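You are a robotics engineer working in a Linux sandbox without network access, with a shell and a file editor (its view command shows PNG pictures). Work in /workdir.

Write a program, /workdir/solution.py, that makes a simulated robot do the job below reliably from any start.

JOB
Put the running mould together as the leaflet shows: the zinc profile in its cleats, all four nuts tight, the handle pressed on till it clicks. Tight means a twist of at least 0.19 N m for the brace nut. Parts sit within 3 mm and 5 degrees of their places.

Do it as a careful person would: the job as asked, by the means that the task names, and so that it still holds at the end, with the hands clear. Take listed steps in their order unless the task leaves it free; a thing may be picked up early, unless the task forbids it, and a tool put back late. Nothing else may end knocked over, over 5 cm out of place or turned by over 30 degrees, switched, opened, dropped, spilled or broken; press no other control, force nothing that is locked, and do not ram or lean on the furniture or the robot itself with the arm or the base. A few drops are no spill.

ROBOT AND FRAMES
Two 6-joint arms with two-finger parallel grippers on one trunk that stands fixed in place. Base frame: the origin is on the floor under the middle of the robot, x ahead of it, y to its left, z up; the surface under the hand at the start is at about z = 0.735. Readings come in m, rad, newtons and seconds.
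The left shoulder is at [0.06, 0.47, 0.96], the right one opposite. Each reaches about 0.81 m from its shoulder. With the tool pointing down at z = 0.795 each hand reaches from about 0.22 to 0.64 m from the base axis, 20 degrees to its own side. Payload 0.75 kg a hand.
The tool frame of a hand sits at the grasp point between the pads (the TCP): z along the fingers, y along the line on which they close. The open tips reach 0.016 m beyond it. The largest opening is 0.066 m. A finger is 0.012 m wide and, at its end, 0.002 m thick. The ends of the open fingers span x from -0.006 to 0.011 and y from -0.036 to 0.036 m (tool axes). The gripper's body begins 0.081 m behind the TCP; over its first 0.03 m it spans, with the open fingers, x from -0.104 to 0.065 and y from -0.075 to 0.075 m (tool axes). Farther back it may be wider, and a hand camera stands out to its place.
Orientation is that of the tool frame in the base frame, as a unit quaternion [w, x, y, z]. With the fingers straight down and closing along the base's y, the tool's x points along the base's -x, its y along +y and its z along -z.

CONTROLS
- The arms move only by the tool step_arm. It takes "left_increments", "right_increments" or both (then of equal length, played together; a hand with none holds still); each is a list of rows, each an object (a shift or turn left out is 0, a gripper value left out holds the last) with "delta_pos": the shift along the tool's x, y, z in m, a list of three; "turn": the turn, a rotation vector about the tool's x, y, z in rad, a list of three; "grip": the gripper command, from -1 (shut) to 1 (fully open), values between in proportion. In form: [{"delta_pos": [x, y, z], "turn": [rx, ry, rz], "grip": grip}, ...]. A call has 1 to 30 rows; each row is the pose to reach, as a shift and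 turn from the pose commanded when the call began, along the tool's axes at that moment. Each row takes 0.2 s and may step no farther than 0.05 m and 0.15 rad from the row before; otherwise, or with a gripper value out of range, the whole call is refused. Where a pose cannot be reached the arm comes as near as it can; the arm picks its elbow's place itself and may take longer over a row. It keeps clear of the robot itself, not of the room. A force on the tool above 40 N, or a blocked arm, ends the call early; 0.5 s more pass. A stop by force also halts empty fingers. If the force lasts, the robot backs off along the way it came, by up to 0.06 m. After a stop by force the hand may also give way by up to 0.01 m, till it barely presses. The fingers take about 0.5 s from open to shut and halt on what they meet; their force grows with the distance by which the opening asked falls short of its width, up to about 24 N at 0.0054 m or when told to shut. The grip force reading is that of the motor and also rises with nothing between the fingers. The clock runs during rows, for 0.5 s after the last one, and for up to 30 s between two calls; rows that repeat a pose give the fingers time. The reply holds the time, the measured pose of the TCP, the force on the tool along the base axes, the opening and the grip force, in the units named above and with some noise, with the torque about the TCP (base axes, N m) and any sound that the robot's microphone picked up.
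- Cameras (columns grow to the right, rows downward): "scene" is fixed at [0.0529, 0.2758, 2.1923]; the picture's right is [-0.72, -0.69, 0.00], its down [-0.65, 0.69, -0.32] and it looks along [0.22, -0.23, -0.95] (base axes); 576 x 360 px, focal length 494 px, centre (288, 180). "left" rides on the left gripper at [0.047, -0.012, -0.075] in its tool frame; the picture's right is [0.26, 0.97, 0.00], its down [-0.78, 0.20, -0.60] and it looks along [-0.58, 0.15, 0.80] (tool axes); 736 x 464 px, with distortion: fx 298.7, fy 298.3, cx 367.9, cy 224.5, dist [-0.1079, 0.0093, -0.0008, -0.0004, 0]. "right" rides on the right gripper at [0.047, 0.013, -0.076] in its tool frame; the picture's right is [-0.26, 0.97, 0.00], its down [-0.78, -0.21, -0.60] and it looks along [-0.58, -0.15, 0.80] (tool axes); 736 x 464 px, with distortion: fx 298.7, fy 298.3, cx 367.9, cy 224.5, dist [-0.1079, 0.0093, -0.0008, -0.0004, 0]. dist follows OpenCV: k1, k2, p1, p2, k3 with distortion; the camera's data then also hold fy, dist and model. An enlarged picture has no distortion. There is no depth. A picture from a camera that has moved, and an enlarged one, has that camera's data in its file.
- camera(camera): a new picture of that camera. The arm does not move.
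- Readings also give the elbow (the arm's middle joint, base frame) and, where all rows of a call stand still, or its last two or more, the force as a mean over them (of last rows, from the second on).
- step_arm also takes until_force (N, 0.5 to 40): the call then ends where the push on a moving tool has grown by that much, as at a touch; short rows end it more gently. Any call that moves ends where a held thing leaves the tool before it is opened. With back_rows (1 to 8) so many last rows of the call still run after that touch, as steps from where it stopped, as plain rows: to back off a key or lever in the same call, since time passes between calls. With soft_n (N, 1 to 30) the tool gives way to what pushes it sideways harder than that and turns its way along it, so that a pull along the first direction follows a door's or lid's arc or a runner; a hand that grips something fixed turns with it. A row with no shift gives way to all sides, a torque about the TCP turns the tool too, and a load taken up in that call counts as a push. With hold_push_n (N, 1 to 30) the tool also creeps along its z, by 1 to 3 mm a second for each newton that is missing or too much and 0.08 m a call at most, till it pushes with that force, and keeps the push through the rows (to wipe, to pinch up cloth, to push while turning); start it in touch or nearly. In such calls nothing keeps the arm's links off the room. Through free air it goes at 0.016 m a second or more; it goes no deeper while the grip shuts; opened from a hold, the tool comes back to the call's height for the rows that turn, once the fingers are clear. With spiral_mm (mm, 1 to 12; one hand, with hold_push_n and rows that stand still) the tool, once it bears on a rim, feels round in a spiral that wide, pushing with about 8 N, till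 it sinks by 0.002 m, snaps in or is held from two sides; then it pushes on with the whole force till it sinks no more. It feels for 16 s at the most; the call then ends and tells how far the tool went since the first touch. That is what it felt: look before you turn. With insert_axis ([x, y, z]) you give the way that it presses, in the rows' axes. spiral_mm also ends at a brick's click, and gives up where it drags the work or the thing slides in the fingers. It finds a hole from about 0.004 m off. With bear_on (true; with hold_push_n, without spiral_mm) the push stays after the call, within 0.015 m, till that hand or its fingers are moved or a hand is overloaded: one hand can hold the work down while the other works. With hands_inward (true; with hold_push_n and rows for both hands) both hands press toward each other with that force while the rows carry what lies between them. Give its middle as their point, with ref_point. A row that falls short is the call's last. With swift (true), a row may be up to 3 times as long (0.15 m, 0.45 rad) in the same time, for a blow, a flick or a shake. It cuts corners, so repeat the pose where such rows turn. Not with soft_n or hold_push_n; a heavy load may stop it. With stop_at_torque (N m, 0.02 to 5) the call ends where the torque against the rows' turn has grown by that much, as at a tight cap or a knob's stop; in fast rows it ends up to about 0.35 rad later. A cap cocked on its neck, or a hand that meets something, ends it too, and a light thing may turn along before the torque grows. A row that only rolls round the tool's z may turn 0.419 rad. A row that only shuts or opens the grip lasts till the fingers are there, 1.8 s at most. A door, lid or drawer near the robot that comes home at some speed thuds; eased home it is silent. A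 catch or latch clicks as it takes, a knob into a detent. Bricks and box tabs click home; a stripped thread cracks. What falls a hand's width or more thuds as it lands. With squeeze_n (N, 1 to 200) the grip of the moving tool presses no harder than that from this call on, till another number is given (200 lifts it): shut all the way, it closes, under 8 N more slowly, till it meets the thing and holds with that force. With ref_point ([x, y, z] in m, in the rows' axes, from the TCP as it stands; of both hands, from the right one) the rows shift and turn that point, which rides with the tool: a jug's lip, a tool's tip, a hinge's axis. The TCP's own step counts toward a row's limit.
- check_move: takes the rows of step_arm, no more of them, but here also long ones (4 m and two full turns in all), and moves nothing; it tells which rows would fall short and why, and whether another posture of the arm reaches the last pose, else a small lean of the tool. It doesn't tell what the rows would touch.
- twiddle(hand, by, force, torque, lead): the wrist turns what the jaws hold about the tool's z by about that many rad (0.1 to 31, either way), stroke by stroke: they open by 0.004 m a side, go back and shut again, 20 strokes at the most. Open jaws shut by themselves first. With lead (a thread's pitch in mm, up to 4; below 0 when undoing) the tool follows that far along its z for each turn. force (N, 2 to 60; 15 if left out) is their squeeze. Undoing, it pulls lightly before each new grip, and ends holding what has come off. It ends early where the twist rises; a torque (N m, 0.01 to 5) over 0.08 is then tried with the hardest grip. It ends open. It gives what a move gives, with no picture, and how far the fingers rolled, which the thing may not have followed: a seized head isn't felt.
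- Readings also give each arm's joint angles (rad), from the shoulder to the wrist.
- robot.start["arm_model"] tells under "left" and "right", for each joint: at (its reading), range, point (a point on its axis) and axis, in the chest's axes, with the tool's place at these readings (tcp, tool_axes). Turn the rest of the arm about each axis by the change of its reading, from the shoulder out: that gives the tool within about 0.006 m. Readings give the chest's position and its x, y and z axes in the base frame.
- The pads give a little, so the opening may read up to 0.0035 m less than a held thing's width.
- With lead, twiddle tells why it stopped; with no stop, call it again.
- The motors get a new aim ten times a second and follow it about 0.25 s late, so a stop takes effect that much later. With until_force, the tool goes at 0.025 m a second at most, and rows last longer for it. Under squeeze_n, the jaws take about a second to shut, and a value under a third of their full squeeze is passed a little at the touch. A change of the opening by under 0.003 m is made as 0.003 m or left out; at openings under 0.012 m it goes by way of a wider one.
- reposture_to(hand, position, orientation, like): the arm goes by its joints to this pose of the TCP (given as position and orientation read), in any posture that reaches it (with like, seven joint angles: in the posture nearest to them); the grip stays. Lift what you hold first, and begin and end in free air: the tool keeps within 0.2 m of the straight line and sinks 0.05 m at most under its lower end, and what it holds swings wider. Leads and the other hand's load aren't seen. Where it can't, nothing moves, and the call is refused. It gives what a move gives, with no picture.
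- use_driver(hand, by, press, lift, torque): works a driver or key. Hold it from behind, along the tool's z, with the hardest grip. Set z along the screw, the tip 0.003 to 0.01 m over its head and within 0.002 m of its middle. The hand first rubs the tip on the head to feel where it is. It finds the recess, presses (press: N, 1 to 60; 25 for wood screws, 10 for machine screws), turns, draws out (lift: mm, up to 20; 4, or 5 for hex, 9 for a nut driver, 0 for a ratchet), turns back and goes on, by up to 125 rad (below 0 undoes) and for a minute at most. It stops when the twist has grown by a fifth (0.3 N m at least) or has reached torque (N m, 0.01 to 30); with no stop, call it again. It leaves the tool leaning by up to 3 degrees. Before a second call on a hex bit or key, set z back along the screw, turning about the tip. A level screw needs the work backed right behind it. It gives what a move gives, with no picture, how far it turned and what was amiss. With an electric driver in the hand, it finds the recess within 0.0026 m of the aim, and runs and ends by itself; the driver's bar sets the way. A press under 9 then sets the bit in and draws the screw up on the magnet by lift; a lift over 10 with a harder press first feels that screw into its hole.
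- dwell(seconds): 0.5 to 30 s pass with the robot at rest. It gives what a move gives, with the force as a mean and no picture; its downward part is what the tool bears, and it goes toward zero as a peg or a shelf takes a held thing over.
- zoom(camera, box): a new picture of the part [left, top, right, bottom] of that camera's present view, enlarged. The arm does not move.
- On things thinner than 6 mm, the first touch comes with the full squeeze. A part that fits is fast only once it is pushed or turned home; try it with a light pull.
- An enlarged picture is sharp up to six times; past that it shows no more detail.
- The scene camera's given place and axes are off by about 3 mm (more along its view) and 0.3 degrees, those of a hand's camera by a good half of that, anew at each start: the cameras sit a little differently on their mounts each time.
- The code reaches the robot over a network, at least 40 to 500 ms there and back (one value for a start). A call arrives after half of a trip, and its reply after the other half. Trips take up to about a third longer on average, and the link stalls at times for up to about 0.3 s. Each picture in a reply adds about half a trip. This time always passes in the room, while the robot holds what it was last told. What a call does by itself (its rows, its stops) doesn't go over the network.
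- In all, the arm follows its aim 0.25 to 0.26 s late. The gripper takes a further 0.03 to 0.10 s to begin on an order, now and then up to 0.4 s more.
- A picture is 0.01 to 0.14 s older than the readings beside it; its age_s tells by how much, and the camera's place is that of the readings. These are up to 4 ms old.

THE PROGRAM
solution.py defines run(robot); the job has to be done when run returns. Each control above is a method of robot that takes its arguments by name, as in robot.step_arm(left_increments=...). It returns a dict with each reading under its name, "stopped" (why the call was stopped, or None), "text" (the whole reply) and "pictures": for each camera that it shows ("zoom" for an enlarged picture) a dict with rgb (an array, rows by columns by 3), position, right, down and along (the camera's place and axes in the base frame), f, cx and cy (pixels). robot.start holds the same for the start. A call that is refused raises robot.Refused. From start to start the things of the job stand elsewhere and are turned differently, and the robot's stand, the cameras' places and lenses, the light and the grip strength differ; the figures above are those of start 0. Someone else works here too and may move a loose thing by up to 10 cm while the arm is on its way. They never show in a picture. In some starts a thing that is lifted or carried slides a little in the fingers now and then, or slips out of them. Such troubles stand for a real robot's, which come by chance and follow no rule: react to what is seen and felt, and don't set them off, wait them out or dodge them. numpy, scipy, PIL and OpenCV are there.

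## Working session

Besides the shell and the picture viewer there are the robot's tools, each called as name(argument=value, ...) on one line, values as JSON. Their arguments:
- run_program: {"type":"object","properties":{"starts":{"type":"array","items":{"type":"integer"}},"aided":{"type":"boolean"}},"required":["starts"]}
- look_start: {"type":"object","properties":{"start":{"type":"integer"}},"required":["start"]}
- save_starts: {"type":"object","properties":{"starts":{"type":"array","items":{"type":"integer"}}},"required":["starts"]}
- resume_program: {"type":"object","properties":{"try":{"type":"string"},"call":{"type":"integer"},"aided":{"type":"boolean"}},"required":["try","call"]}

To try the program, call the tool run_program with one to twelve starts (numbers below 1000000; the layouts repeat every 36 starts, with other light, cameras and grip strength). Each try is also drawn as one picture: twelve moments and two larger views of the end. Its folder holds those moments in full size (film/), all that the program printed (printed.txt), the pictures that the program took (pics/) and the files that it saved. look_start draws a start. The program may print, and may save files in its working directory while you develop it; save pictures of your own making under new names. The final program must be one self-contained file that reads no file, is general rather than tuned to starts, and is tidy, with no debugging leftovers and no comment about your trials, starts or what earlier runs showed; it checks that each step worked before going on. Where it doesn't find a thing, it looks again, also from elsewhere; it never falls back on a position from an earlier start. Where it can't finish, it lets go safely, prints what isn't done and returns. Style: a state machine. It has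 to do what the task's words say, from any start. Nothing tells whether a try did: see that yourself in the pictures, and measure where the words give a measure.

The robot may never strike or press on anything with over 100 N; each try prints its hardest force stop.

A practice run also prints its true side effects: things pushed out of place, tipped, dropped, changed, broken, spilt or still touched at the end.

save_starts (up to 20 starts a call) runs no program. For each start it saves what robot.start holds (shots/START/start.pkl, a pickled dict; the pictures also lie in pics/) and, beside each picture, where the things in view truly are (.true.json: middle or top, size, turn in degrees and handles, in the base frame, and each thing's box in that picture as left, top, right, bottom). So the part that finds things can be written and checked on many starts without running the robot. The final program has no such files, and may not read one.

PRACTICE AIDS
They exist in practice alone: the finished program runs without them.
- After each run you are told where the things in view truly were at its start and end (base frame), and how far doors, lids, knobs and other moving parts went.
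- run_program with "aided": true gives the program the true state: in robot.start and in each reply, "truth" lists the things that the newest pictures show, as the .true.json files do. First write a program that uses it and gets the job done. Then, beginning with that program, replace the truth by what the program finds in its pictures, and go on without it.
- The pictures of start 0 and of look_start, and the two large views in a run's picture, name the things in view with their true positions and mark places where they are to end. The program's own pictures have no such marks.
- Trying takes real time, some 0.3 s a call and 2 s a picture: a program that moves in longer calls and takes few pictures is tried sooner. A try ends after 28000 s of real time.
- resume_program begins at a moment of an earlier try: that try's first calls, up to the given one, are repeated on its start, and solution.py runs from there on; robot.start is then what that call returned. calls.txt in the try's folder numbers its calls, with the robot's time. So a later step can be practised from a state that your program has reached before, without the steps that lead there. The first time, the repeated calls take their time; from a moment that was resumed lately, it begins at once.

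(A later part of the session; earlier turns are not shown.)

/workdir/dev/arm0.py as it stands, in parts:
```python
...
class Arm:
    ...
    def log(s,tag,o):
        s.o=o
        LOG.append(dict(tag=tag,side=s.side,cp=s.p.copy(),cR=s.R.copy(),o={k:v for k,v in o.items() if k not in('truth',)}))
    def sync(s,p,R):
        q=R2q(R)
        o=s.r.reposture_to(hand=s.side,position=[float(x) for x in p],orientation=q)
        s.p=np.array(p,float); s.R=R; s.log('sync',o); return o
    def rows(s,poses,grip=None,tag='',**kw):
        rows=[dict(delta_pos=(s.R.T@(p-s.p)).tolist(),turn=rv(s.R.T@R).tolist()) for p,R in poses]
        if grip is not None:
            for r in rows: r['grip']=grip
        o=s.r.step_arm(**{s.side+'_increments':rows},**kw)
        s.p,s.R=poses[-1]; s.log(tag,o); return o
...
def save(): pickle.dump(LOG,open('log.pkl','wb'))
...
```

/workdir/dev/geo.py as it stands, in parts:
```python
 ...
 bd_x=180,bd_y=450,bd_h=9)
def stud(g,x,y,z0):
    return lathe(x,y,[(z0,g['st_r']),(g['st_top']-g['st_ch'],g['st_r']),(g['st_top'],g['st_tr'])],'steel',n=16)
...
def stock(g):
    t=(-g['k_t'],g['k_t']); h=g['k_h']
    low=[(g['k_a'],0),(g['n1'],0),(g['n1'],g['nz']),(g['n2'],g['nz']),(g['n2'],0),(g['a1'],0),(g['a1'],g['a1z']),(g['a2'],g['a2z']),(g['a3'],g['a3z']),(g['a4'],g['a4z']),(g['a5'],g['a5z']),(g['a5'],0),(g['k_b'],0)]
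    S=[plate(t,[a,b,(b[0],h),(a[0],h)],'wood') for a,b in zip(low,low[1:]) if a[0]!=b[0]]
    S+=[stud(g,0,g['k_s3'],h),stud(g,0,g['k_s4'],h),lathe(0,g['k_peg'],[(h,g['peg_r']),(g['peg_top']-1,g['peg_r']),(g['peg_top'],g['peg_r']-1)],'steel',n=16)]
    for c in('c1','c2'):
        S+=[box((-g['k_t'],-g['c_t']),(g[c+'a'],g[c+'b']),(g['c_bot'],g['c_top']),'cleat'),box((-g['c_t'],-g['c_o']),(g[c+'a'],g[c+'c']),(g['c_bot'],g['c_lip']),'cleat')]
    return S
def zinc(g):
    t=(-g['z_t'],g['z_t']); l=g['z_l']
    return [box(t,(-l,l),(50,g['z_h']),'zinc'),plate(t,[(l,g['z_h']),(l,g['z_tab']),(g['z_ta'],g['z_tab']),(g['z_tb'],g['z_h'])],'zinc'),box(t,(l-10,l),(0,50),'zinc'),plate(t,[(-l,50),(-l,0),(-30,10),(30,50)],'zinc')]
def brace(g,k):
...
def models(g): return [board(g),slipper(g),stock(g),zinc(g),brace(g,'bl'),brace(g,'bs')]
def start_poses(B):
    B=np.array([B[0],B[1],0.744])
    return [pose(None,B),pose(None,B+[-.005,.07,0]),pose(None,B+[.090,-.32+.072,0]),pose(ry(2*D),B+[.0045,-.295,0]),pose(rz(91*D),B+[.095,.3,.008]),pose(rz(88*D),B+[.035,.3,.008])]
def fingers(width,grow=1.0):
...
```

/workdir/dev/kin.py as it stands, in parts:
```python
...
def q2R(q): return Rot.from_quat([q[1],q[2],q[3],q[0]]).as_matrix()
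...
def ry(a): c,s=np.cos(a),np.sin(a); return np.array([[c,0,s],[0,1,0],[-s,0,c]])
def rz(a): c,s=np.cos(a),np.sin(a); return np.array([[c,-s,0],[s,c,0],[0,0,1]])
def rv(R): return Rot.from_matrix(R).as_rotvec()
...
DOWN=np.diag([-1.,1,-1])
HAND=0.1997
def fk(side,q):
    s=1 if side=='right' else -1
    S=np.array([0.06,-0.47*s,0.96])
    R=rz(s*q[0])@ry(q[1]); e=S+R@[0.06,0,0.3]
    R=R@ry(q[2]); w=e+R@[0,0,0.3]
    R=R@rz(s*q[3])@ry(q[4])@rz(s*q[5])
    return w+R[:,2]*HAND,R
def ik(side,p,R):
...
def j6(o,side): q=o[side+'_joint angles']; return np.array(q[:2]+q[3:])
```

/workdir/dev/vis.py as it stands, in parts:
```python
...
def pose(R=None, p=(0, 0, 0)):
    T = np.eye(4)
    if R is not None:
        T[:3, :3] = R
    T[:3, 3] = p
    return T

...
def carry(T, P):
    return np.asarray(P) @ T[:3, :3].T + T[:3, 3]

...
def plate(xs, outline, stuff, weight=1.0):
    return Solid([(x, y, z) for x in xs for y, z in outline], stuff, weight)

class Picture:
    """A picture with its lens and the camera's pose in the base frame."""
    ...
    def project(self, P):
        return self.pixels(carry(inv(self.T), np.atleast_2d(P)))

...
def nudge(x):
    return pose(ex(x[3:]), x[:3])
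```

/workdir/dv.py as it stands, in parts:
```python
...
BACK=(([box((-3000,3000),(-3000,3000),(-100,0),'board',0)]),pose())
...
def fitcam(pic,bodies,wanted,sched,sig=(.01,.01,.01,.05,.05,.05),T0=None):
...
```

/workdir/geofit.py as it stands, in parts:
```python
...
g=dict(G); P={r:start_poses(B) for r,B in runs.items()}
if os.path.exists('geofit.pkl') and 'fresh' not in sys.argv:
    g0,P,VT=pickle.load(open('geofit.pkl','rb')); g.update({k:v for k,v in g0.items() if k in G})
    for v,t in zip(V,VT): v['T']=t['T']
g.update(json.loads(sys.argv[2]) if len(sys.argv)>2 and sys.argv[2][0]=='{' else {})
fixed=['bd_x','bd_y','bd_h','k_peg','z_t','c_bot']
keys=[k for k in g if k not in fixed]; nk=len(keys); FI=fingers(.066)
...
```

View /workdir/pics/a.png

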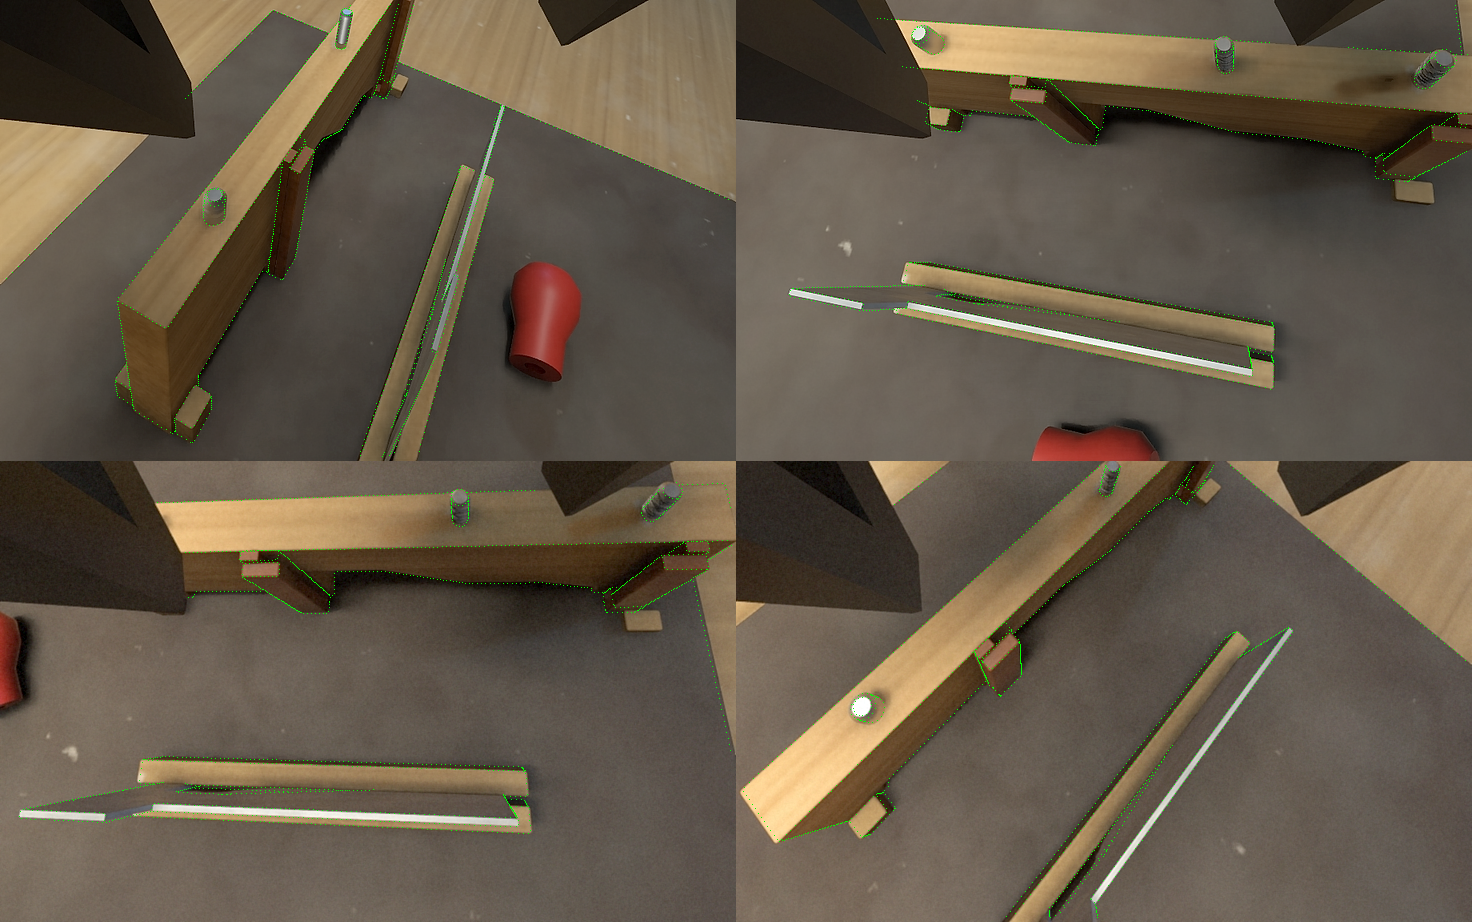

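```bash
cd /workdir; cat >> dv.py <<'E'
def loadpic(path):
    d=json.load(open(path+'.json')); d['rgb']=cv2.imread(path+'.png')[:,:,::-1].copy(); return Picture(d)
MOUNT={'right':pose(np.array([[-0.26,0.97,0],[-0.78,-0.21,-0.60],[-0.58,-0.15,0.80]]).T,[0.0474,0.012,-0.0756]),'left':pose(np.array([[0.26,0.97,0],[-0.78,0.20,-0.60],[-0.58,0.15,0.80]]).T,[0.0474,-0.0122,-0.0764])}
def rect(pic,T,o,u,v,ur,vr,k=6,step=10,gam=.6):
    U,V=np.meshgrid(np.arange(ur[0]*k,ur[1]*k)/k,np.arange(vr[1]*k,vr[0]*k,-1)/k)
    P=(np.array(o)+U[...,None]*np.array(u)+V[...,None]*np.array(v))*MM
    uv=pic.project(carry(T,P.reshape(-1,3))).reshape(U.shape+(2,)).astype(np.float32)
    im=cv2.remap(pic.rgb[:,:,::-1].copy(),uv[...,0],uv[...,1],cv2.INTER_CUBIC); im=(255*(im/255.)**gam).astype(np.uint8); ov=im.copy()
    for a in range(int(np.ceil(ur[0]/step))*step,ur[1],step):
        x=int((a-ur[0])*k); cv2.line(ov,(x,0),(x,9999),(255,255,0),1); cv2.putText(im,str(a),(x+1,11),0,.38,(0,255,255),1);cv2.putText(ov,str(a),(x+1,11),0,.38,(0,255,255),1)
    for a in range(int(np.ceil(vr[0]/step))*step,vr[1],step):
        y=int((vr[1]-a)*k); cv2.line(ov,(0,y),(9999,y),(255,255,0),1); cv2.putText(im,str(a),(1,y-2),0,.38,(0,255,255),1);cv2.putText(ov,str(a),(1,y-2),0,.38,(0,255,255),1)
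    return cv2.addWeighted(im,.7,ov,.3,0)
E
cat > t.py <<'E'
exec(open('dv.py').read())
g,P,_=pickle.load(open('geofit.pkl','rb')); P=P['008_start0']; base=list(zip(models(g),P))+[BACK]
def get(w,z,side='right'):
    p=loadpic(f'runs/006_start0/pics/{w:03d}_{side}'); q=loadpic(f'runs/006_start0/pics/{z:03d}_zoom')
    for k,(x,s) in enumerate(((p,(20,14,10,7,5,3)),(q,(6,4,3,3)))):
        x.T=p.T.copy(); print(fitcam(x,base+[(fingers(.066),p.T@inv(MOUNT[side]))],range(6),s))
    return q
a=get(3,4); b=get(7,8); c=get(18,19)
ims=[rect(a,P[2],(-9.05,0,0),(0,-1,0),(0,0,1),(-45,195),(-5,112)),rect(b,P[2],(0,0,84.4),(0,-1,0),(1,0,0),(-45,195),(-25,20)),rect(a,P[2],(-17,0,0),(0,-1,0),(0,0,1),(-45,195),(-5,92))]
cv2.imwrite('pics/a.png',np.vstack(ims))
cv2.imwrite('pics/b.png',rect(c,P[3],(-1,0,0),(0,-1,0),(0,0,1),(-75,75),(-5,108)))
E
python3 t.py
```

```text
(np.float64(0.7446433132893271), 534)
(np.float64(0.6650422548549948), 802)
(np.float64(0.9278451100799548), 489)
(np.float64(0.8632697111138737), 744)
(np.float64(0.7494411518064968), 543)
(np.float64(0.7014376558441636), 676)
```

View /workdir/pics/a.png

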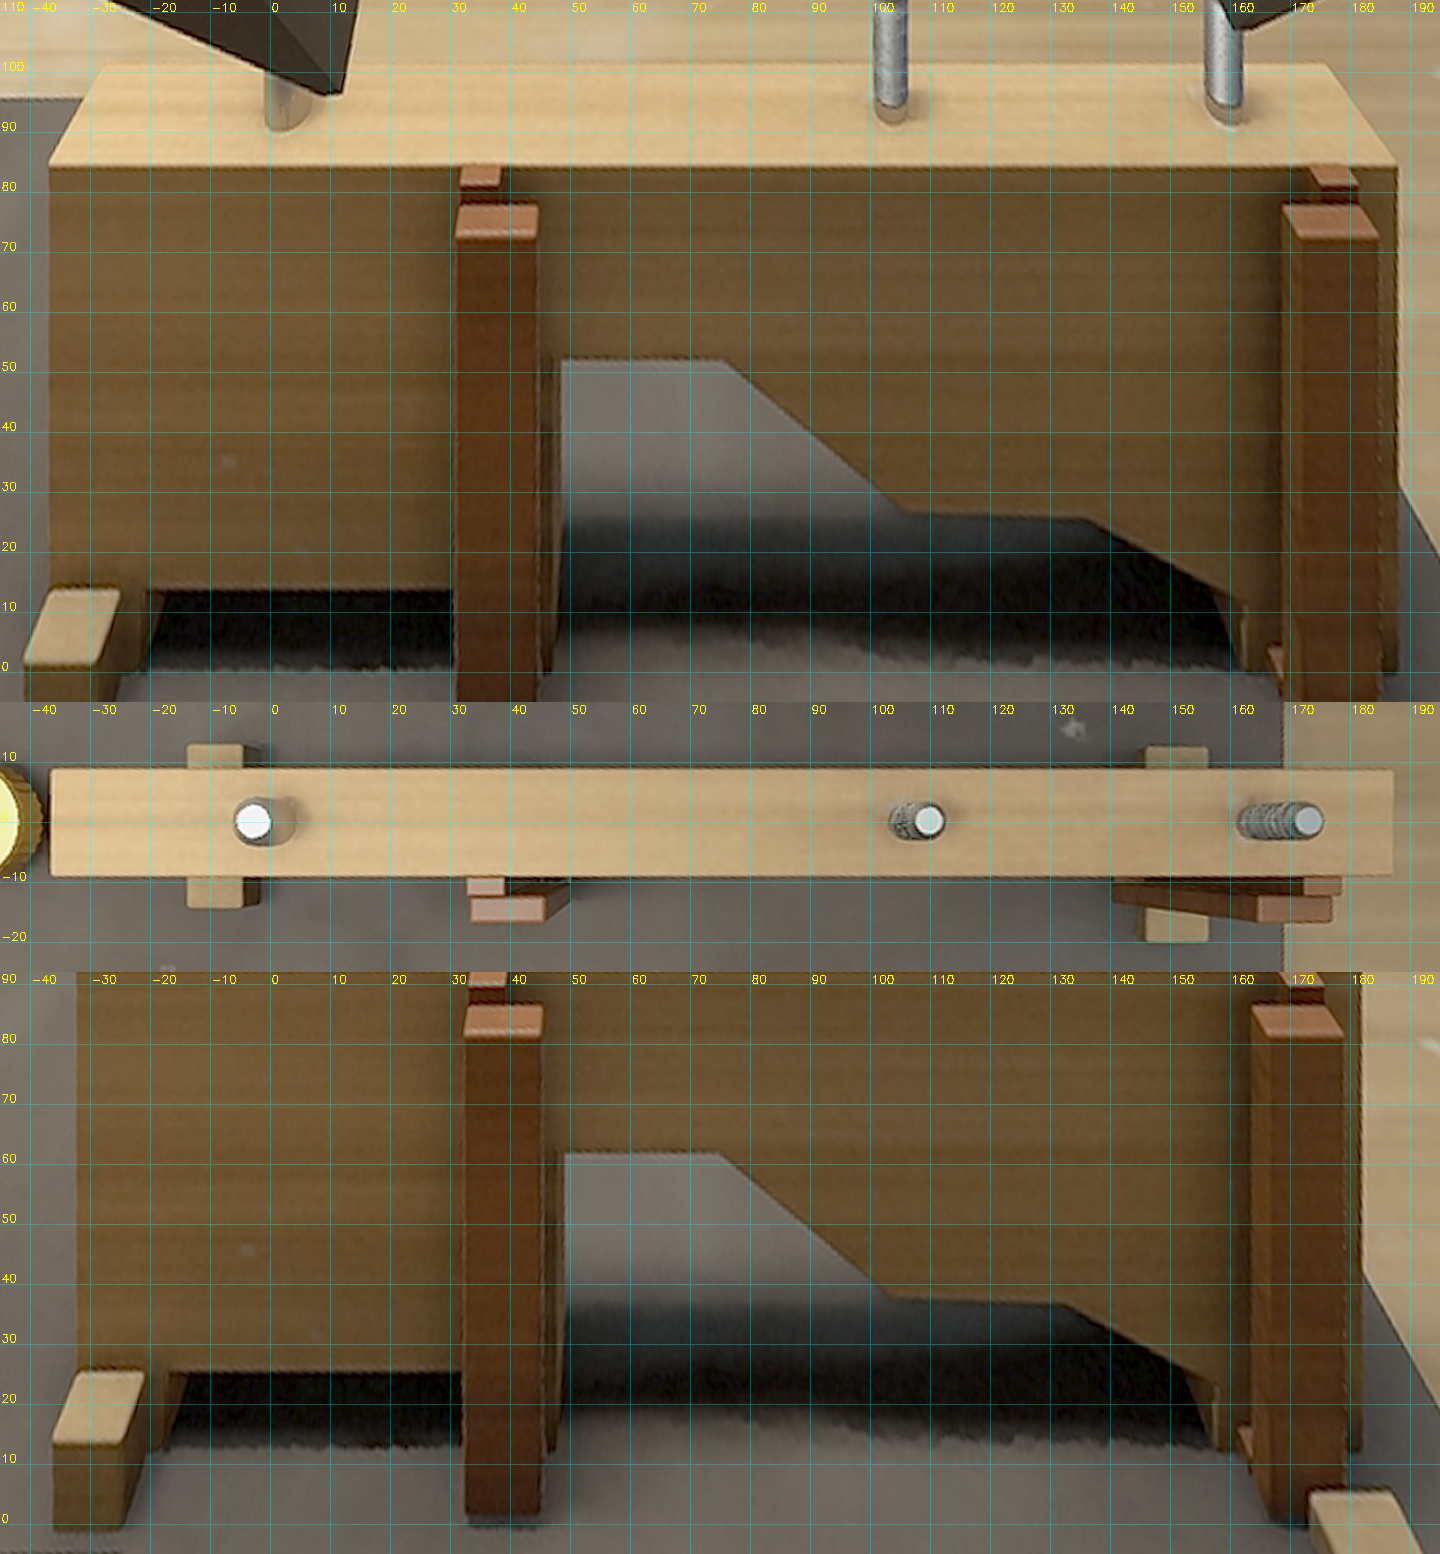

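View /workdir/pics/b.png

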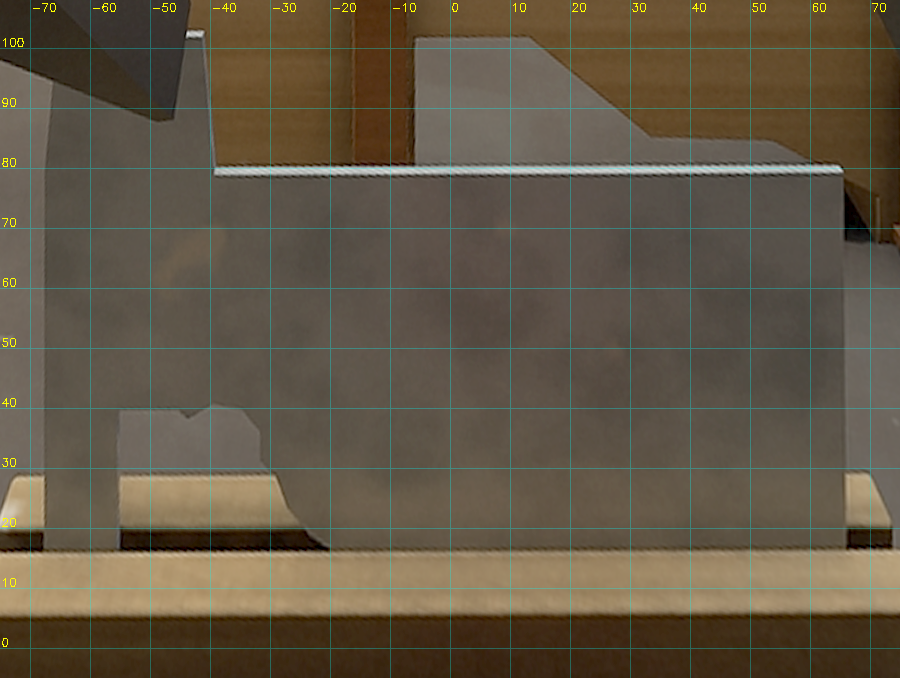

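```bash
cd /workdir; python3 - <<'E'
s=open('dev/geo.py').read()
i=s.index('def stud')
head='''G=dict(sl_l=125,sl_w=25,sl_h=23,gr_w=9.6,gr_z=13,st_x=100,st_r=3,st_top=106,st_ch=1.0,st_tr=2.1,
 k_t=9,k_h=84,k_a=42,k_b=-182,k_s3=-100,k_s4=-158.5,k_peg=5,peg_r=4,peg_top=96.5,
 c1a=-27.4,c1b=-33.4,c1c=-40,c2a=-173,c2b=-167,c2c=-160.5,c_t=12.2,c_o=16.7,c_top=84,c_lip=81,c_bot=2,
 n1=25.6,n2=-25.6,nz=13,a1=-43,a1z=52,a2=-70.5,a2z=52,a3=-100,a3z=27,a4=-131,a4z=25.5,a5=-158,a5z=12,
 z_l=66,z_t=1,z_h=79,z_tab=102,z_ta=40.5,z_tb=38.5,z_tc=64,
 bl=93.7,bs=70.7,b_w=11.25,b_h=10,b_hole=3.65,
 bat_x0=10,bat_x1=120,bat_y0=250,bat_y1=350,bat_w=5,bat_h=8,
 zh_x=5,zh_in=1.6,zh_out=9.5,zh_y0=-370,zh_y1=-220,zh_h=18,
 bk_x=86,bk_in=9.6,bk_out=17.4,bk_y0=-215,bk_y1=-425,bk_w=6,bk_h=15,
 bd_x=179.3,bd_y=448.5,bd_h=9)
'''
s=head+s[i:]
s=s.replace("(l,g['z_tab'])","(g['z_tc'],g['z_tab'])").replace("box(t,(-l,l),(50,g['z_h']),'zinc')","box(t,(-l,l),(40,g['z_h']),'zinc')").replace("box(t,(l-10,l),(0,50),'zinc'),plate(t,[(-l,50),(-l,0),(-30,10),(30,50)],'zinc')","box(t,(l-12.3,l),(0,40),'zinc'),plate(t,[(-l,40),(-l,0),(-50,0),(19,16),(27,24),(31,40)],'zinc')")
s=s.replace("B+[.090,-.32+.072,0]","B+[.090,-.25,0]").replace("pose(ry(2*D),B+[.0045,-.295,0])","pose(ry(1.2*D),B+[.0053,-.295,0])")
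s=s.replace("(g['peg_top']-1,g['peg_r']),(g['peg_top'],g['peg_r']-1)","(g['peg_top']-1.2,g['peg_r']),(g['peg_top'],g['peg_r']-1.2)")
open('dev/geo.py','w').write(s)
s=open('geofit.py').read()
s=s.replace("fixed=['bd_x','bd_y','bd_h','k_peg','z_t','c_bot']","fixed=['sl_l','bd_h','k_s3','z_t','c_bot','st_r','st_ch','peg_r','bat_h']")
s=s.replace("""if os.path.exists('geofit.pkl') and 'fresh' not in sys.argv:
    g0,P,VT=pickle.load(open('geofit.pkl','rb')); g.update({k:v for k,v in g0.items() if k in G})""","""if os.path.exists('geofit.pkl'):
    g0,P0,VT=pickle.load(open('geofit.pkl','rb'))
    if 'fresh' not in sys.argv: g.update({k:v for k,v in g0.items() if k in G}); P=P0""")
open('geofit.py','w').write(s)
E
python3 geofit.py "(5,4,4,3,3,3)" fresh
```

```text
5 0.3416134669991042 0.8760745499441592
4 0.30633566211818813 0.890476969982198
4 0.30421195640634935 0.8891692288834183
3 0.2934279309419118 0.8956987034369212
3 0.2934062387290794 0.8953209943786161
3 0.2915990238081488 0.8956812275708452
sl_l=125.00 sl_w=25.07 sl_h=23.01 gr_w=9.74 gr_z=13.15 st_x=100.26 st_r=3.00 st_top=105.41 st_ch=1.00 st_tr=2.08 k_t=9.04 k_h=84.13 k_a=42.25 k_b=-182.05 k_s3=-100.00 k_s4=-158.19 k_peg=5.42 peg_r=4.00 peg_top=95.97 c1a=-26.83 c1b=-33.79 c1c=-39.80 c2a=-173.01 c2b=-166.55 c2c=-160.19 c_t=12.26 c_o=16.70 c_top=84.53 c_lip=80.88 c_bot=2.00 n1=26.45 n2=-26.72 nz=13.62 a1=-41.61 a1z=49.64 a2=-68.85 a2z=50.91 a3=-99.44 a3z=26.40 a4=-129.76 a4z=24.28 a5=-156.11 a5z=10.83 z_l=65.68 z_t=1.00 z_h=78.27 z_tab=100.49 z_ta=40.92 z_tb=39.04 z_tc=64.65 bl=93.48 bs=70.70 b_w=11.23 b_h=9.84 b_hole=3.65 bat_x0=9.75 bat_x1=119.52 bat_y0=250.57 bat_y1=350.59 bat_w=5.00 bat_h=8.00 zh_x=4.30 zh_in=1.47 zh_out=9.54 zh_y0=-370.57 zh_y1=-220.72 zh_h=17.95 bk_x=85.67 bk_in=9.57 bk_out=17.38 bk_y0=-215.51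 bk_y1=-420.03 bk_w=5.89 bk_h=14.83 bd_x=178.99 bd_y=449.95 bd_h=9.00
[-5.41 70.34  0.  ] [-0.    0.   -0.02]
[  89.63 -251.03    0.  ] [ 0.   -0.   -0.02]
[   4.8  -295.65    0.01] [ 0.37  1.26 -0.1 ]
[ 94.66 300.53   8.37] [ 0. -0. 91.]
[ 34.69 300.53   8.38] [ 0.   -0.   87.98]
[-5.65 70.31  0.  ] [0.   0.   0.01]
[  89.55 -251.05    0.  ] [-0.   -0.   -0.01]
[   4.71 -295.85    0.01] [ 0.28  1.24 -0.07]
[ 94.58 300.52   8.37] [ 0.   -0.   90.99]
[ 34.59 300.57   8.31] [ 0.   -0.   88.02]
```

```bash
cd /workdir; cat > errfit.py <<'E'
exec(open('dv.py').read())
from scipy.optimize import least_squares
g,P,V=pickle.load(open('geofit.pkl','rb'))
def axes(side,q):
    s=1 if side=='right' else -1
    S=np.array([0.06,-0.47*s,0.96]); R0=rz(s*q[0]); R1=R0@ry(q[1]); e=S+R1@[0.06,0,0.3]; R2=R1@ry(q[2]); w=e+R2@[0,0,.3]; R3=R2@rz(s*q[3]); R4=R3@ry(q[4])
    return np.array([S,S,e,w,w,w]),np.array([s*R0[:,2],R0[:,1],R1[:,1],s*R2[:,2],R3[:,1],s*R4[:,2]]),w+R4[:,2]*HAND
def grav(side,q):
    pt,ax,t=axes(side,q); m=[((pt[1]+pt[2])/2,1.3,1),((pt[2]+pt[3])/2,1.2,2),(pt[3]+.4*(t-pt[3]),.9,5)]
    return np.array([sum(ax[j]@np.cross(c-pt[j],[0,0,-9.8*k]) for c,k,l in m if l>=j) for j in range(6)])
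for run in P:
  for side in ('right','left'):
    W=[v for v in V if v['run']==run and v['side']==side]
    Q=[j6(v['o'],side) for v in W]; TR=[pose(q2R(v['o'][side+'_orientation']),v['o'][side+'_position']) for v in W]
    CR=[tr@inv(v['hand']) for tr,v in zip(TR,W)]
    GT=[grav(side,q) for q in Q]; SG=[np.sign(ik(side,v['cp'],v['cR'])-q) if ik(side,v['cp'],v['cR']) is not None else np.zeros(6) for v,q in zip(W,Q)]
    def res(x,mode,pri=True):
        out=[]
        for v,q,tr,cr,gt,sg in zip(W,Q,TR,CR,GT,SG):
            dq=x[:6]+(x[15:21]*gt if 'g' in mode else 0)+(x[21:27]*sg if 'b' in mode else 0)
            p,R=fk(side,q); p2,R2=fk(side,q+dq); T=pose(R2,p2+x[12:15])@inv(pose(R,p))@tr
            if 'p' in mode: T[:3,3]=tr[:3,3]+x[12:15]+x[27]*(p2-p)
            C=T@nudge(np.r_[x[6:9],x[9:12]])@inv(tr)@cr
            a=C@v['hand']; b=v['T']@v['hand']
            out.append(np.r_[(a[:3,3]-b[:3,3])*1e3,rv(a[:3,:3]@b[:3,:3].T)/D*4])
        out=np.array(out)
        return np.r_[out.ravel(),x[:6]/.1,x[6:9]/.01,x[9:12]/.05,x[12:15]/.02,x[15:21]/.05,x[21:27]/.02,x[27]] if pri else out
    print(run,side,len(W))
    for mode in ('','g','gb','gp'):
        x=least_squares(res,np.zeros(28),args=(mode,),loss='soft_l1').x; r=res(x,mode,False)
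        print('  %3s'%mode,'mad',np.median(np.abs(r),0)*1.48/[1,1,1,4,4,4],'off',x[:6]/D,'cam',x[6:9]*1e3,x[9:12]/D,'base',x[12:15]*1e3)
        if mode: print('        g',x[15:21]/D,'b',x[21:27]/D,x[27])
E
python3 errfit.py
```

```text
008_start0 right 28
      mad [0.32 0.46 0.39 0.13 0.13 0.04] off [-0.45 -0.09 -0.07  1.35  1.79 -3.8 ] cam [ 3.45  1.75 -2.24] [-0.17 -0.08 -0.64] base [ 4.72 -0.93 -2.15]
    g mad [0.29 0.47 0.34 0.09 0.09 0.03] off [-0.44 -0.16  0.41  1.35  1.83 -3.63] cam [ 3.45  1.72 -3.28] [-0.17 -0.08 -0.81] base [ 4.83 -0.88 -3.46]
        g [ 0.    0.01 -0.11 -0.49 -0.32  0.  ] b [0. 0. 0. 0. 0. 0.] 0.0
   gb mad [0.34 0.53 0.39 0.08 0.09 0.03] off [-0.45 -0.08  0.13  1.34  1.82 -3.66] cam [ 3.43  1.72 -3.16] [-0.17 -0.09 -0.79] base [ 4.71 -0.87 -3.25]
        g [-0.   -0.   -0.05 -0.46 -0.32  0.  ] b [-0.01 -0.03 -0.02 -0.01 -0.    0.  ] 0.0
   gp mad [0.3  0.39 0.43 0.07 0.09 0.04] off [-0.41 -0.38  0.28  1.36  1.84 -3.57] cam [ 3.43  1.76 -2.61] [-0.17 -0.07 -0.84] base [ 4.71 -1.1  -2.95]
        g [-0.    0.01 -0.05 -0.47 -0.33  0.  ] b [0. 0. 0. 0. 0. 0.] 0.8471907716248802
008_start0 left 24
      mad [0.33 0.28 0.66 0.09 0.12 0.06] off [-0.7  -0.15 -0.01  2.47 -1.45 -1.04] cam [0.33 1.13 0.83] [ 0.1  -0.1   0.09] base [-5.04  2.59 -1.77]
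    g mad [0.32 0.28 0.69 0.09 0.13 0.06] off [-0.7  -0.25  0.1   2.46 -1.43 -1.08] cam [0.35 1.17 0.52] [ 0.1  -0.09  0.05] base [-4.91  2.46 -2.21]
        g [ 0.    0.01 -0.02 -0.15 -0.16  0.  ] b [0. 0. 0. 0. 0. 0.] 0.0
   gb mad [0.23 0.31 0.47 0.1  0.11 0.05] off [-0.71 -0.29  0.18  2.47 -1.41 -1.05] cam [0.27 1.18 0.56] [ 0.11 -0.11  0.08] base [-4.86  2.32 -2.36]
        g [ 0.    0.01 -0.04 -0.07 -0.11  0.  ] b [-0.03 -0.04 -0.02 -0.03 -0.02 -0.02] 0.0
   gp mad [0.34 0.26 0.44 0.11 0.12 0.06] off [-0.65 -0.22  0.37  2.48 -1.41 -0.91] cam [0.29 1.23 0.02] [ 0.1  -0.09  0.17] base [-4.45  2.41 -2.45]
        g [ 0.    0.01 -0.1  -0.15 -0.19  0.  ] b [0. 0. 0. 0. 0. 0.] 0.8797622725195869
008_start7 right 27
      mad [0.37 0.48 0.82 0.11 0.17 0.08] off [-0.05  0.13 -0.52 -0.59  2.06  3.19] cam [ 0.26  0.45 -0.94] [-0.17 -0.12  0.55] base [ 2.7   1.59 -4.16]
    g mad [0.36 0.48 0.66 0.1  0.16 0.08] off [-0.03  0.23 -0.45 -0.57  2.13  3.09] cam [ 0.36  0.55 -1.92] [-0.15 -0.09  0.67] base [ 2.41  1.29 -5.21]
        g [ 0.   -0.   -0.05 -0.9  -0.25  0.  ] b [0. 0. 0. 0. 0. 0.] 0.0
   gb mad [0.35 0.49 0.54 0.1  0.16 0.07] off [-0.03  0.25 -0.47 -0.56  2.09  3.05] cam [ 0.3   0.56 -2.07] [-0.15 -0.07  0.71] base [ 2.14  1.2  -5.01]
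        g [-0.    0.01 -0.05 -0.95 -0.28  0.  ] b [-0.03  0.03  0.05 -0.02  0.05 -0.02] 0.0
   gp mad [0.35 0.47 0.66 0.1  0.16 0.08] off [-0.01  0.24 -0.34 -0.57  2.12  3.06] cam [ 0.4   0.5  -2.34] [-0.15 -0.09  0.72] base [ 2.52  1.35 -5.53]
        g [-0.    0.   -0.08 -0.92 -0.25  0.  ] b [0. 0. 0. 0. 0. 0.] 1.0698256132789241
008_start7 left 21
      mad [0.49 0.6  1.   0.11 0.16 0.1 ] off [ 0.33  0.36 -0.36 -1.04  1.49  3.08] cam [0.06 1.72 0.74] [-0.03 -0.28 -0.59] base [3.02 0.67 0.54]
    g mad [0.46 0.29 0.83 0.09 0.14 0.13] off [ 0.36 -0.43  0.68 -1.07  1.77  3.07] cam [ 0.08  1.74 -0.58] [-0.05 -0.22 -0.63] base [ 3.68  0.52 -2.97]
        g [-0.    0.06 -0.25 -0.52  0.36  0.  ] b [0. 0. 0. 0. 0. 0.] 0.0
   gb mad [0.54 0.32 0.61 0.08 0.14 0.14] off [ 0.37 -0.38 -0.25 -1.08  1.72  3.13] cam [ 0.08  1.65 -0.64] [-0.05 -0.2  -0.6 ] base [ 4.04  0.42 -3.12]
        g [-0.    0.05  0.   -0.48  0.21 -0.  ] b [ 0.02  0.07  0.06  0.01 -0.03 -0.01] 0.0
   gp mad [0.58 0.5  0.86 0.05 0.12 0.13] off [ 0.26 -0.66  1.1  -1.09  1.7   2.88] cam [-0.09  1.72  1.24] [-0.05 -0.21 -0.73] base [ 2.32  0.64 -0.79]
        g [-0.    0.07 -0.31 -0.55  0.52  0.  ] b [0. 0. 0. 0. 0. 0.] 0.6580435827923896
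```

```bash
cd /workdir
cat dev/kin.py dev/arm0.py > solution.py; cat >> solution.py <<'E'
np.set_printoptions(precision=4,suppress=True,linewidth=150)
def run(robot):
    L=Arm(robot,'left'); R=Arm(robot,'right')
    L.sync([0.3,0.4,1.05],DOWN)
    o=R.sync([0.42,-0.12,0.93],rz(0.6)@ry(-15*D)@DOWN)
    q0=ik('right',R.p,R.R)
    for j in range(6):
        a=[0.001,0.0025,0.0012,0.0015,0.0015,0.0015][j]
        for k in list(range(1,21))+list(range(19,-1,-1)):
            q=q0.copy(); q[j]+=a*k
            o=R.rows([fk('right',q)],tag=f'j{j}')
    for k in range(3):
        o=robot.dwell(seconds=5); R.log('dwell',o)
    # slow ramps
    for j in range(6):
        for s in (1,-1,1,-1):
            q=ik('right',R.p,R.R); P=[]
            for k in range(10):
                q[j]+=s*0.006; P.append(fk('right',q))
            R.rows(P,tag=f'r{j}')
    save()
E

```

```text
(no output)
```

run_program(starts=[0,7], aided=true)

```text
start 0: the program ran to its end; ended at 334 s after 269 calls; force stops 0; side effects: none; picture: runs/010_start0/film.png
truly, at the start (base frame, m): stock middle [0.486, -0.36, 0.797], turned -90.0 degrees; zinc profile middle [0.406, -0.335, 0.795], turned -90.0 degrees; pillar middle [0.566, 0.154, 0.774], turned 8.0 degrees; long brace middle [0.495, 0.26, 0.757], turned -89.0 degrees; pillar middle [0.286, 0.266, 0.774], turned -19.0 degrees; short brace middle [0.435, 0.26, 0.757], turned -92.0 degrees; brace nut middle [0.335, 0.403, 0.752], turned 45.0 degrees; brace nut middle [0.435, 0.391, 0.752], turned -119.0 degrees; brace nut middle [0.491, -0.201, 0.752], turned -119.0 degrees; brace nut middle [0.231, -0.48, 0.752], turned 125.0 degrees; red handle middle [0.358, -0.35, 0.758], turned 2.0 degrees; slipper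 middle [0.395, 0.03, 0.797], turned -90.0 degrees; running mould work board middle [0.4, -0.04, 0.749], turned -90.0 degrees; leaflet middle [0.742, -0.078, 0.868], turned -93.0 degrees
truly, at the end (base frame, m): stock middle [0.486, -0.36, 0.797], turned -90.0 degrees; zinc profile middle [0.406, -0.335, 0.795], turned -90.0 degrees; pillar middle [0.566, 0.154, 0.774], turned 8.0 degrees; long brace middle [0.495, 0.26, 0.757], turned -89.0 degrees; pillar middle [0.286, 0.266, 0.774], turned -19.0 degrees; short brace middle [0.435, 0.26, 0.757], turned -92.0 degrees; brace nut middle [0.335, 0.403, 0.752], turned 45.0 degrees; brace nut middle [0.435, 0.391, 0.752], turned -119.0 degrees; brace nut middle [0.491, -0.201, 0.752], turned -119.0 degrees; brace nut middle [0.231, -0.48, 0.752], turned 125.0 degrees; red handle middle [0.358, -0.35, 0.758], turned 2.0 degrees; running mould work board middle [0.4, -0.04, 0.749], turned -90.0 degrees; slipper middle [0.395, 0.03, 0.797], turned -90.0 degrees; leaflet middle [0.742, -0.078, 0.868], turned -93.0 degrees

start 7: the program ran to its end; ended at 288 s after 269 calls; force stops 0; side effects: none; picture: runs/010_start7/film.png
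truly, at the start (base frame, m): stock middle [0.536, -0.36, 0.797], turned -90.0 degrees; zinc profile middle [0.456, -0.335, 0.795], turned -90.0 degrees; pillar middle [0.426, 0.181, 0.774], turned -3.0 degrees; long brace middle [0.545, 0.26, 0.757], turned -89.0 degrees; pillar middle [0.324, 0.138, 0.774], turned 75.0 degrees; short brace middle [0.485, 0.26, 0.757], turned -92.0 degrees; brace nut middle [0.317, 0.37, 0.752], turned -134.0 degrees; brace nut middle [0.481, 0.126, 0.752], turned -66.0 degrees; brace nut middle [0.384, -0.184, 0.752], turned 123.0 degrees; brace nut middle [0.33, -0.215, 0.752], turned -178.0 degrees; red handle middle [0.5, -0.175, 0.758], turned 114.0 degrees; slipper middle [0.445, 0.03, 0.797], turned -90.0 degrees; running mould work board middle [0.45, -0.04, 0.749], turned -90.0 degrees
truly, at the end (base frame, m): stock middle [0.536, -0.36, 0.797], turned -90.0 degrees; zinc profile middle [0.456, -0.335, 0.795], turned -90.0 degrees; pillar middle [0.426, 0.181, 0.774], turned -3.0 degrees; long brace middle [0.545, 0.26, 0.757], turned -89.0 degrees; pillar middle [0.324, 0.138, 0.774], turned 75.0 degrees; short brace middle [0.485, 0.26, 0.757], turned -92.0 degrees; brace nut middle [0.317, 0.37, 0.752], turned -134.0 degrees; brace nut middle [0.481, 0.126, 0.752], turned -66.0 degrees; brace nut middle [0.384, -0.184, 0.752], turned 123.0 degrees; brace nut middle [0.33, -0.215, 0.752], turned -178.0 degrees; red handle middle [0.5, -0.175, 0.758], turned 114.0 degrees; running mould work board middle [0.45, -0.04, 0.749], turned -90.0 degrees; slipper middle [0.445, 0.03, 0.797], turned -90.0 degrees; leaflet middle [0.78, -0.092, 0.868], turned -86.0 degrees
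```

```bash
cd /workdir; cat > t.py <<'E'
import pickle,sys,glob; sys.path.insert(0,'dev')
from kin import *
np.set_printoptions(precision=1,suppress=True,linewidth=250,formatter={'float':lambda x:'%.0f'%x})
for d in sorted(glob.glob('runs/010*')):
  L=pickle.load(open(d+'/log.pkl','rb'))
  for j in range(6):
    E=[e for e in L if e['tag']==f'j{j}']
    qc=np.array([ik('right',e['cp'],e['cR']) for e in E]); q=np.array([j6(e['o'],'right') for e in E])
    q0=qc[-1]
    print(j,'step',round((qc[1,j]-qc[0,j])*1e3,1),'got',(q[:,j]-q0[j])*1e3, 'others moved',(np.abs(np.diff(q,axis=0))>0.0015).sum(0))
  print([e['o']['right_position'] for e in L if e['tag']=='dwell'])
  for j in range(6):
    E=[e for e in L if e['tag']==f'r{j}']
    print(j,*[(j6(e['o'],'right')-ik('right',e['cp'],e['cR']))*1e3 for e in E])
E
python3 t.py
```

```text
0 step 1.0 got [-2 -2 0 0 0 3 3 3 5 7 8 8 8 8 10 12 14 15 17 17 17 17 17 17 17 17 15 15 14 14 12 10 8 7 5 5 5 5 3 3] others moved [14  4  8  2  4  9]
1 step 2.5 got [16 16 16 17 17 21 21 26 30 30 33 33 35 38 40 44 45 49 51 59 59 59 59 59 59 59 59 59 59 59 59 58 58 58 58 56 54 54 45 44] others moved [ 1 14  7  0 18  0]
2 step 1.2 got [1 1 3 3 3 3 6 10 10 12 13 12 13 15 15 20 20 20 20 22 22 22 24 22 22 22 20 19 19 17 17 17 15 10 8 8 8 8 8 6] others moved [ 0  6 15  1 14  0]
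3 step 1.5 got [-2 5 5 5 5 5 12 12 12 12 15 17 17 17 17 22 24 24 29 31 31 31 31 31 31 31 22 22 22 22 22 12 12 12 12 12 5 5 5 5] others moved [ 2  3  4 11 10  8]
4 step 1.5 got [-1 -1 -3 9 11 11 11 11 11 11 11 11 22 22 22 22 22 22 22 32 32 29 27 27 23 23 22 22 22 16 15 15 15 15 8 8 8 9 9 8] others moved [ 1  1  3  6 10  6]
5 step 1.5 got [-5 -5 4 4 4 4 6 6 14 14 14 16 16 16 20 20 20 20 27 30 30 30 30 30 21 21 21 21 21 14 14 14 14 14 7 7 7 7 2 2] others moved [ 1  0  3  3  5 11]
[[0.4186, -0.122, 0.9184], [0.4185, -0.1219, 0.9184], [0.4185, -0.1218, 0.9184]]
0 [-3 21 5 -2 -1 4] [5 21 6 -4 -1 2] [-1 21 5 -2 -1 6] [3 19 6 1 -3 -0]
1 [1 3 6 3 -3 -1] [1 49 5 1 6 -1] [1 10 3 3 6 -1] [1 44 1 1 6 -1]
2 [1 40 -5 1 2 -1] [1 40 8 -0 6 -1] [1 38 1 -0 1 -1] [1 37 6 -2 6 -0]
3 [0 37 3 1 4 -3] [0 35 3 -0 8 4] [0 35 3 1 1 -5] [0 33 3 1 1 2]
4 [0 31 3 3 -4 2] [0 31 1 -0 6 -1] [0 31 1 1 -0 -1] [0 30 1 -2 11 2]
5 [0 30 1 -2 4 -2] [0 30 1 -0 4 6] [0 28 1 1 2 -11] [0 28 1 3 8 -1]
0 step 1.0 got [3 3 3 3 3 3 3 5 5 7 8 10 10 10 12 14 14 15 17 17 17 17 17 17 17 17 17 15 15 14 14 14 10 10 7 7 5 3 3 3] others moved [11  4  6  7  1 12]
1 step 2.5 got [14 14 14 14 16 21 23 23 30 30 30 37 38 40 40 45 47 52 52 54 54 54 54 54 54 54 54 54 54 54 54 54 54 54 54 52 52 51 51 51] others moved [ 1 11  2  9 15  9]
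2 step 1.2 got [1 1 1 1 5 5 6 6 6 6 6 10 12 15 15 20 20 20 20 20 20 20 20 20 20 20 20 19 19 19 17 17 15 13 12 12 12 10 8 8] others moved [ 4  6 10  3 11  7]
3 step 1.5 got [1 1 7 7 7 7 7 7 7 14 14 14 17 17 22 22 22 26 26 26 26 26 26 26 26 26 21 21 21 21 21 17 17 10 10 10 10 3 3 3] others moved [0 3 2 9 1 6]
4 step 1.5 got [2 2 2 2 2 2 13 15 15 15 15 15 15 25 25 25 25 25 25 25 25 25 25 25 25 25 25 25 16 16 16 18 18 18 11 11 11 9 9 11] others moved [0 1 5 2 8 0]
5 step 1.5 got [-0 -0 -0 -0 -0 7 7 7 7 7 7 16 16 16 16 23 23 23 23 23 23 23 23 23 23 23 20 20 20 20 11 11 11 11 11 11 2 2 2 2] others moved [0 0 3 3 3 6]
[[0.4182, -0.1215, 0.9175], [0.4181, -0.1217, 0.9173], [0.4182, -0.1218, 0.9173]]
0 [-3 21 5 -2 1 2] [3 21 6 -2 1 -0] [-3 21 5 -0 1 2] [3 21 6 -0 1 -1]
1 [3 5 6 -0 -1 -1] [0 51 5 5 4 -5] [0 6 5 -0 2 2] [0 51 3 -0 6 2]
2 [0 44 -3 1 1 -5] [0 42 8 1 4 -3] [0 42 1 1 -1 -3] [0 40 8 -0 6 -3]
3 [0 38 6 -4 2 -0] [0 38 5 7 2 -1] [0 37 3 -4 4 4] [0 37 3 7 4 -3]
4 [0 35 3 1 -5 -1] [0 35 3 -4 13 4] [0 33 1 -0 -4 4] [0 33 1 1 9 -3]
5 [0 31 1 3 2 -5] [0 31 1 -0 -1 7] [0 30 3 3 1 -7] [0 30 3 -4 2 9]
```

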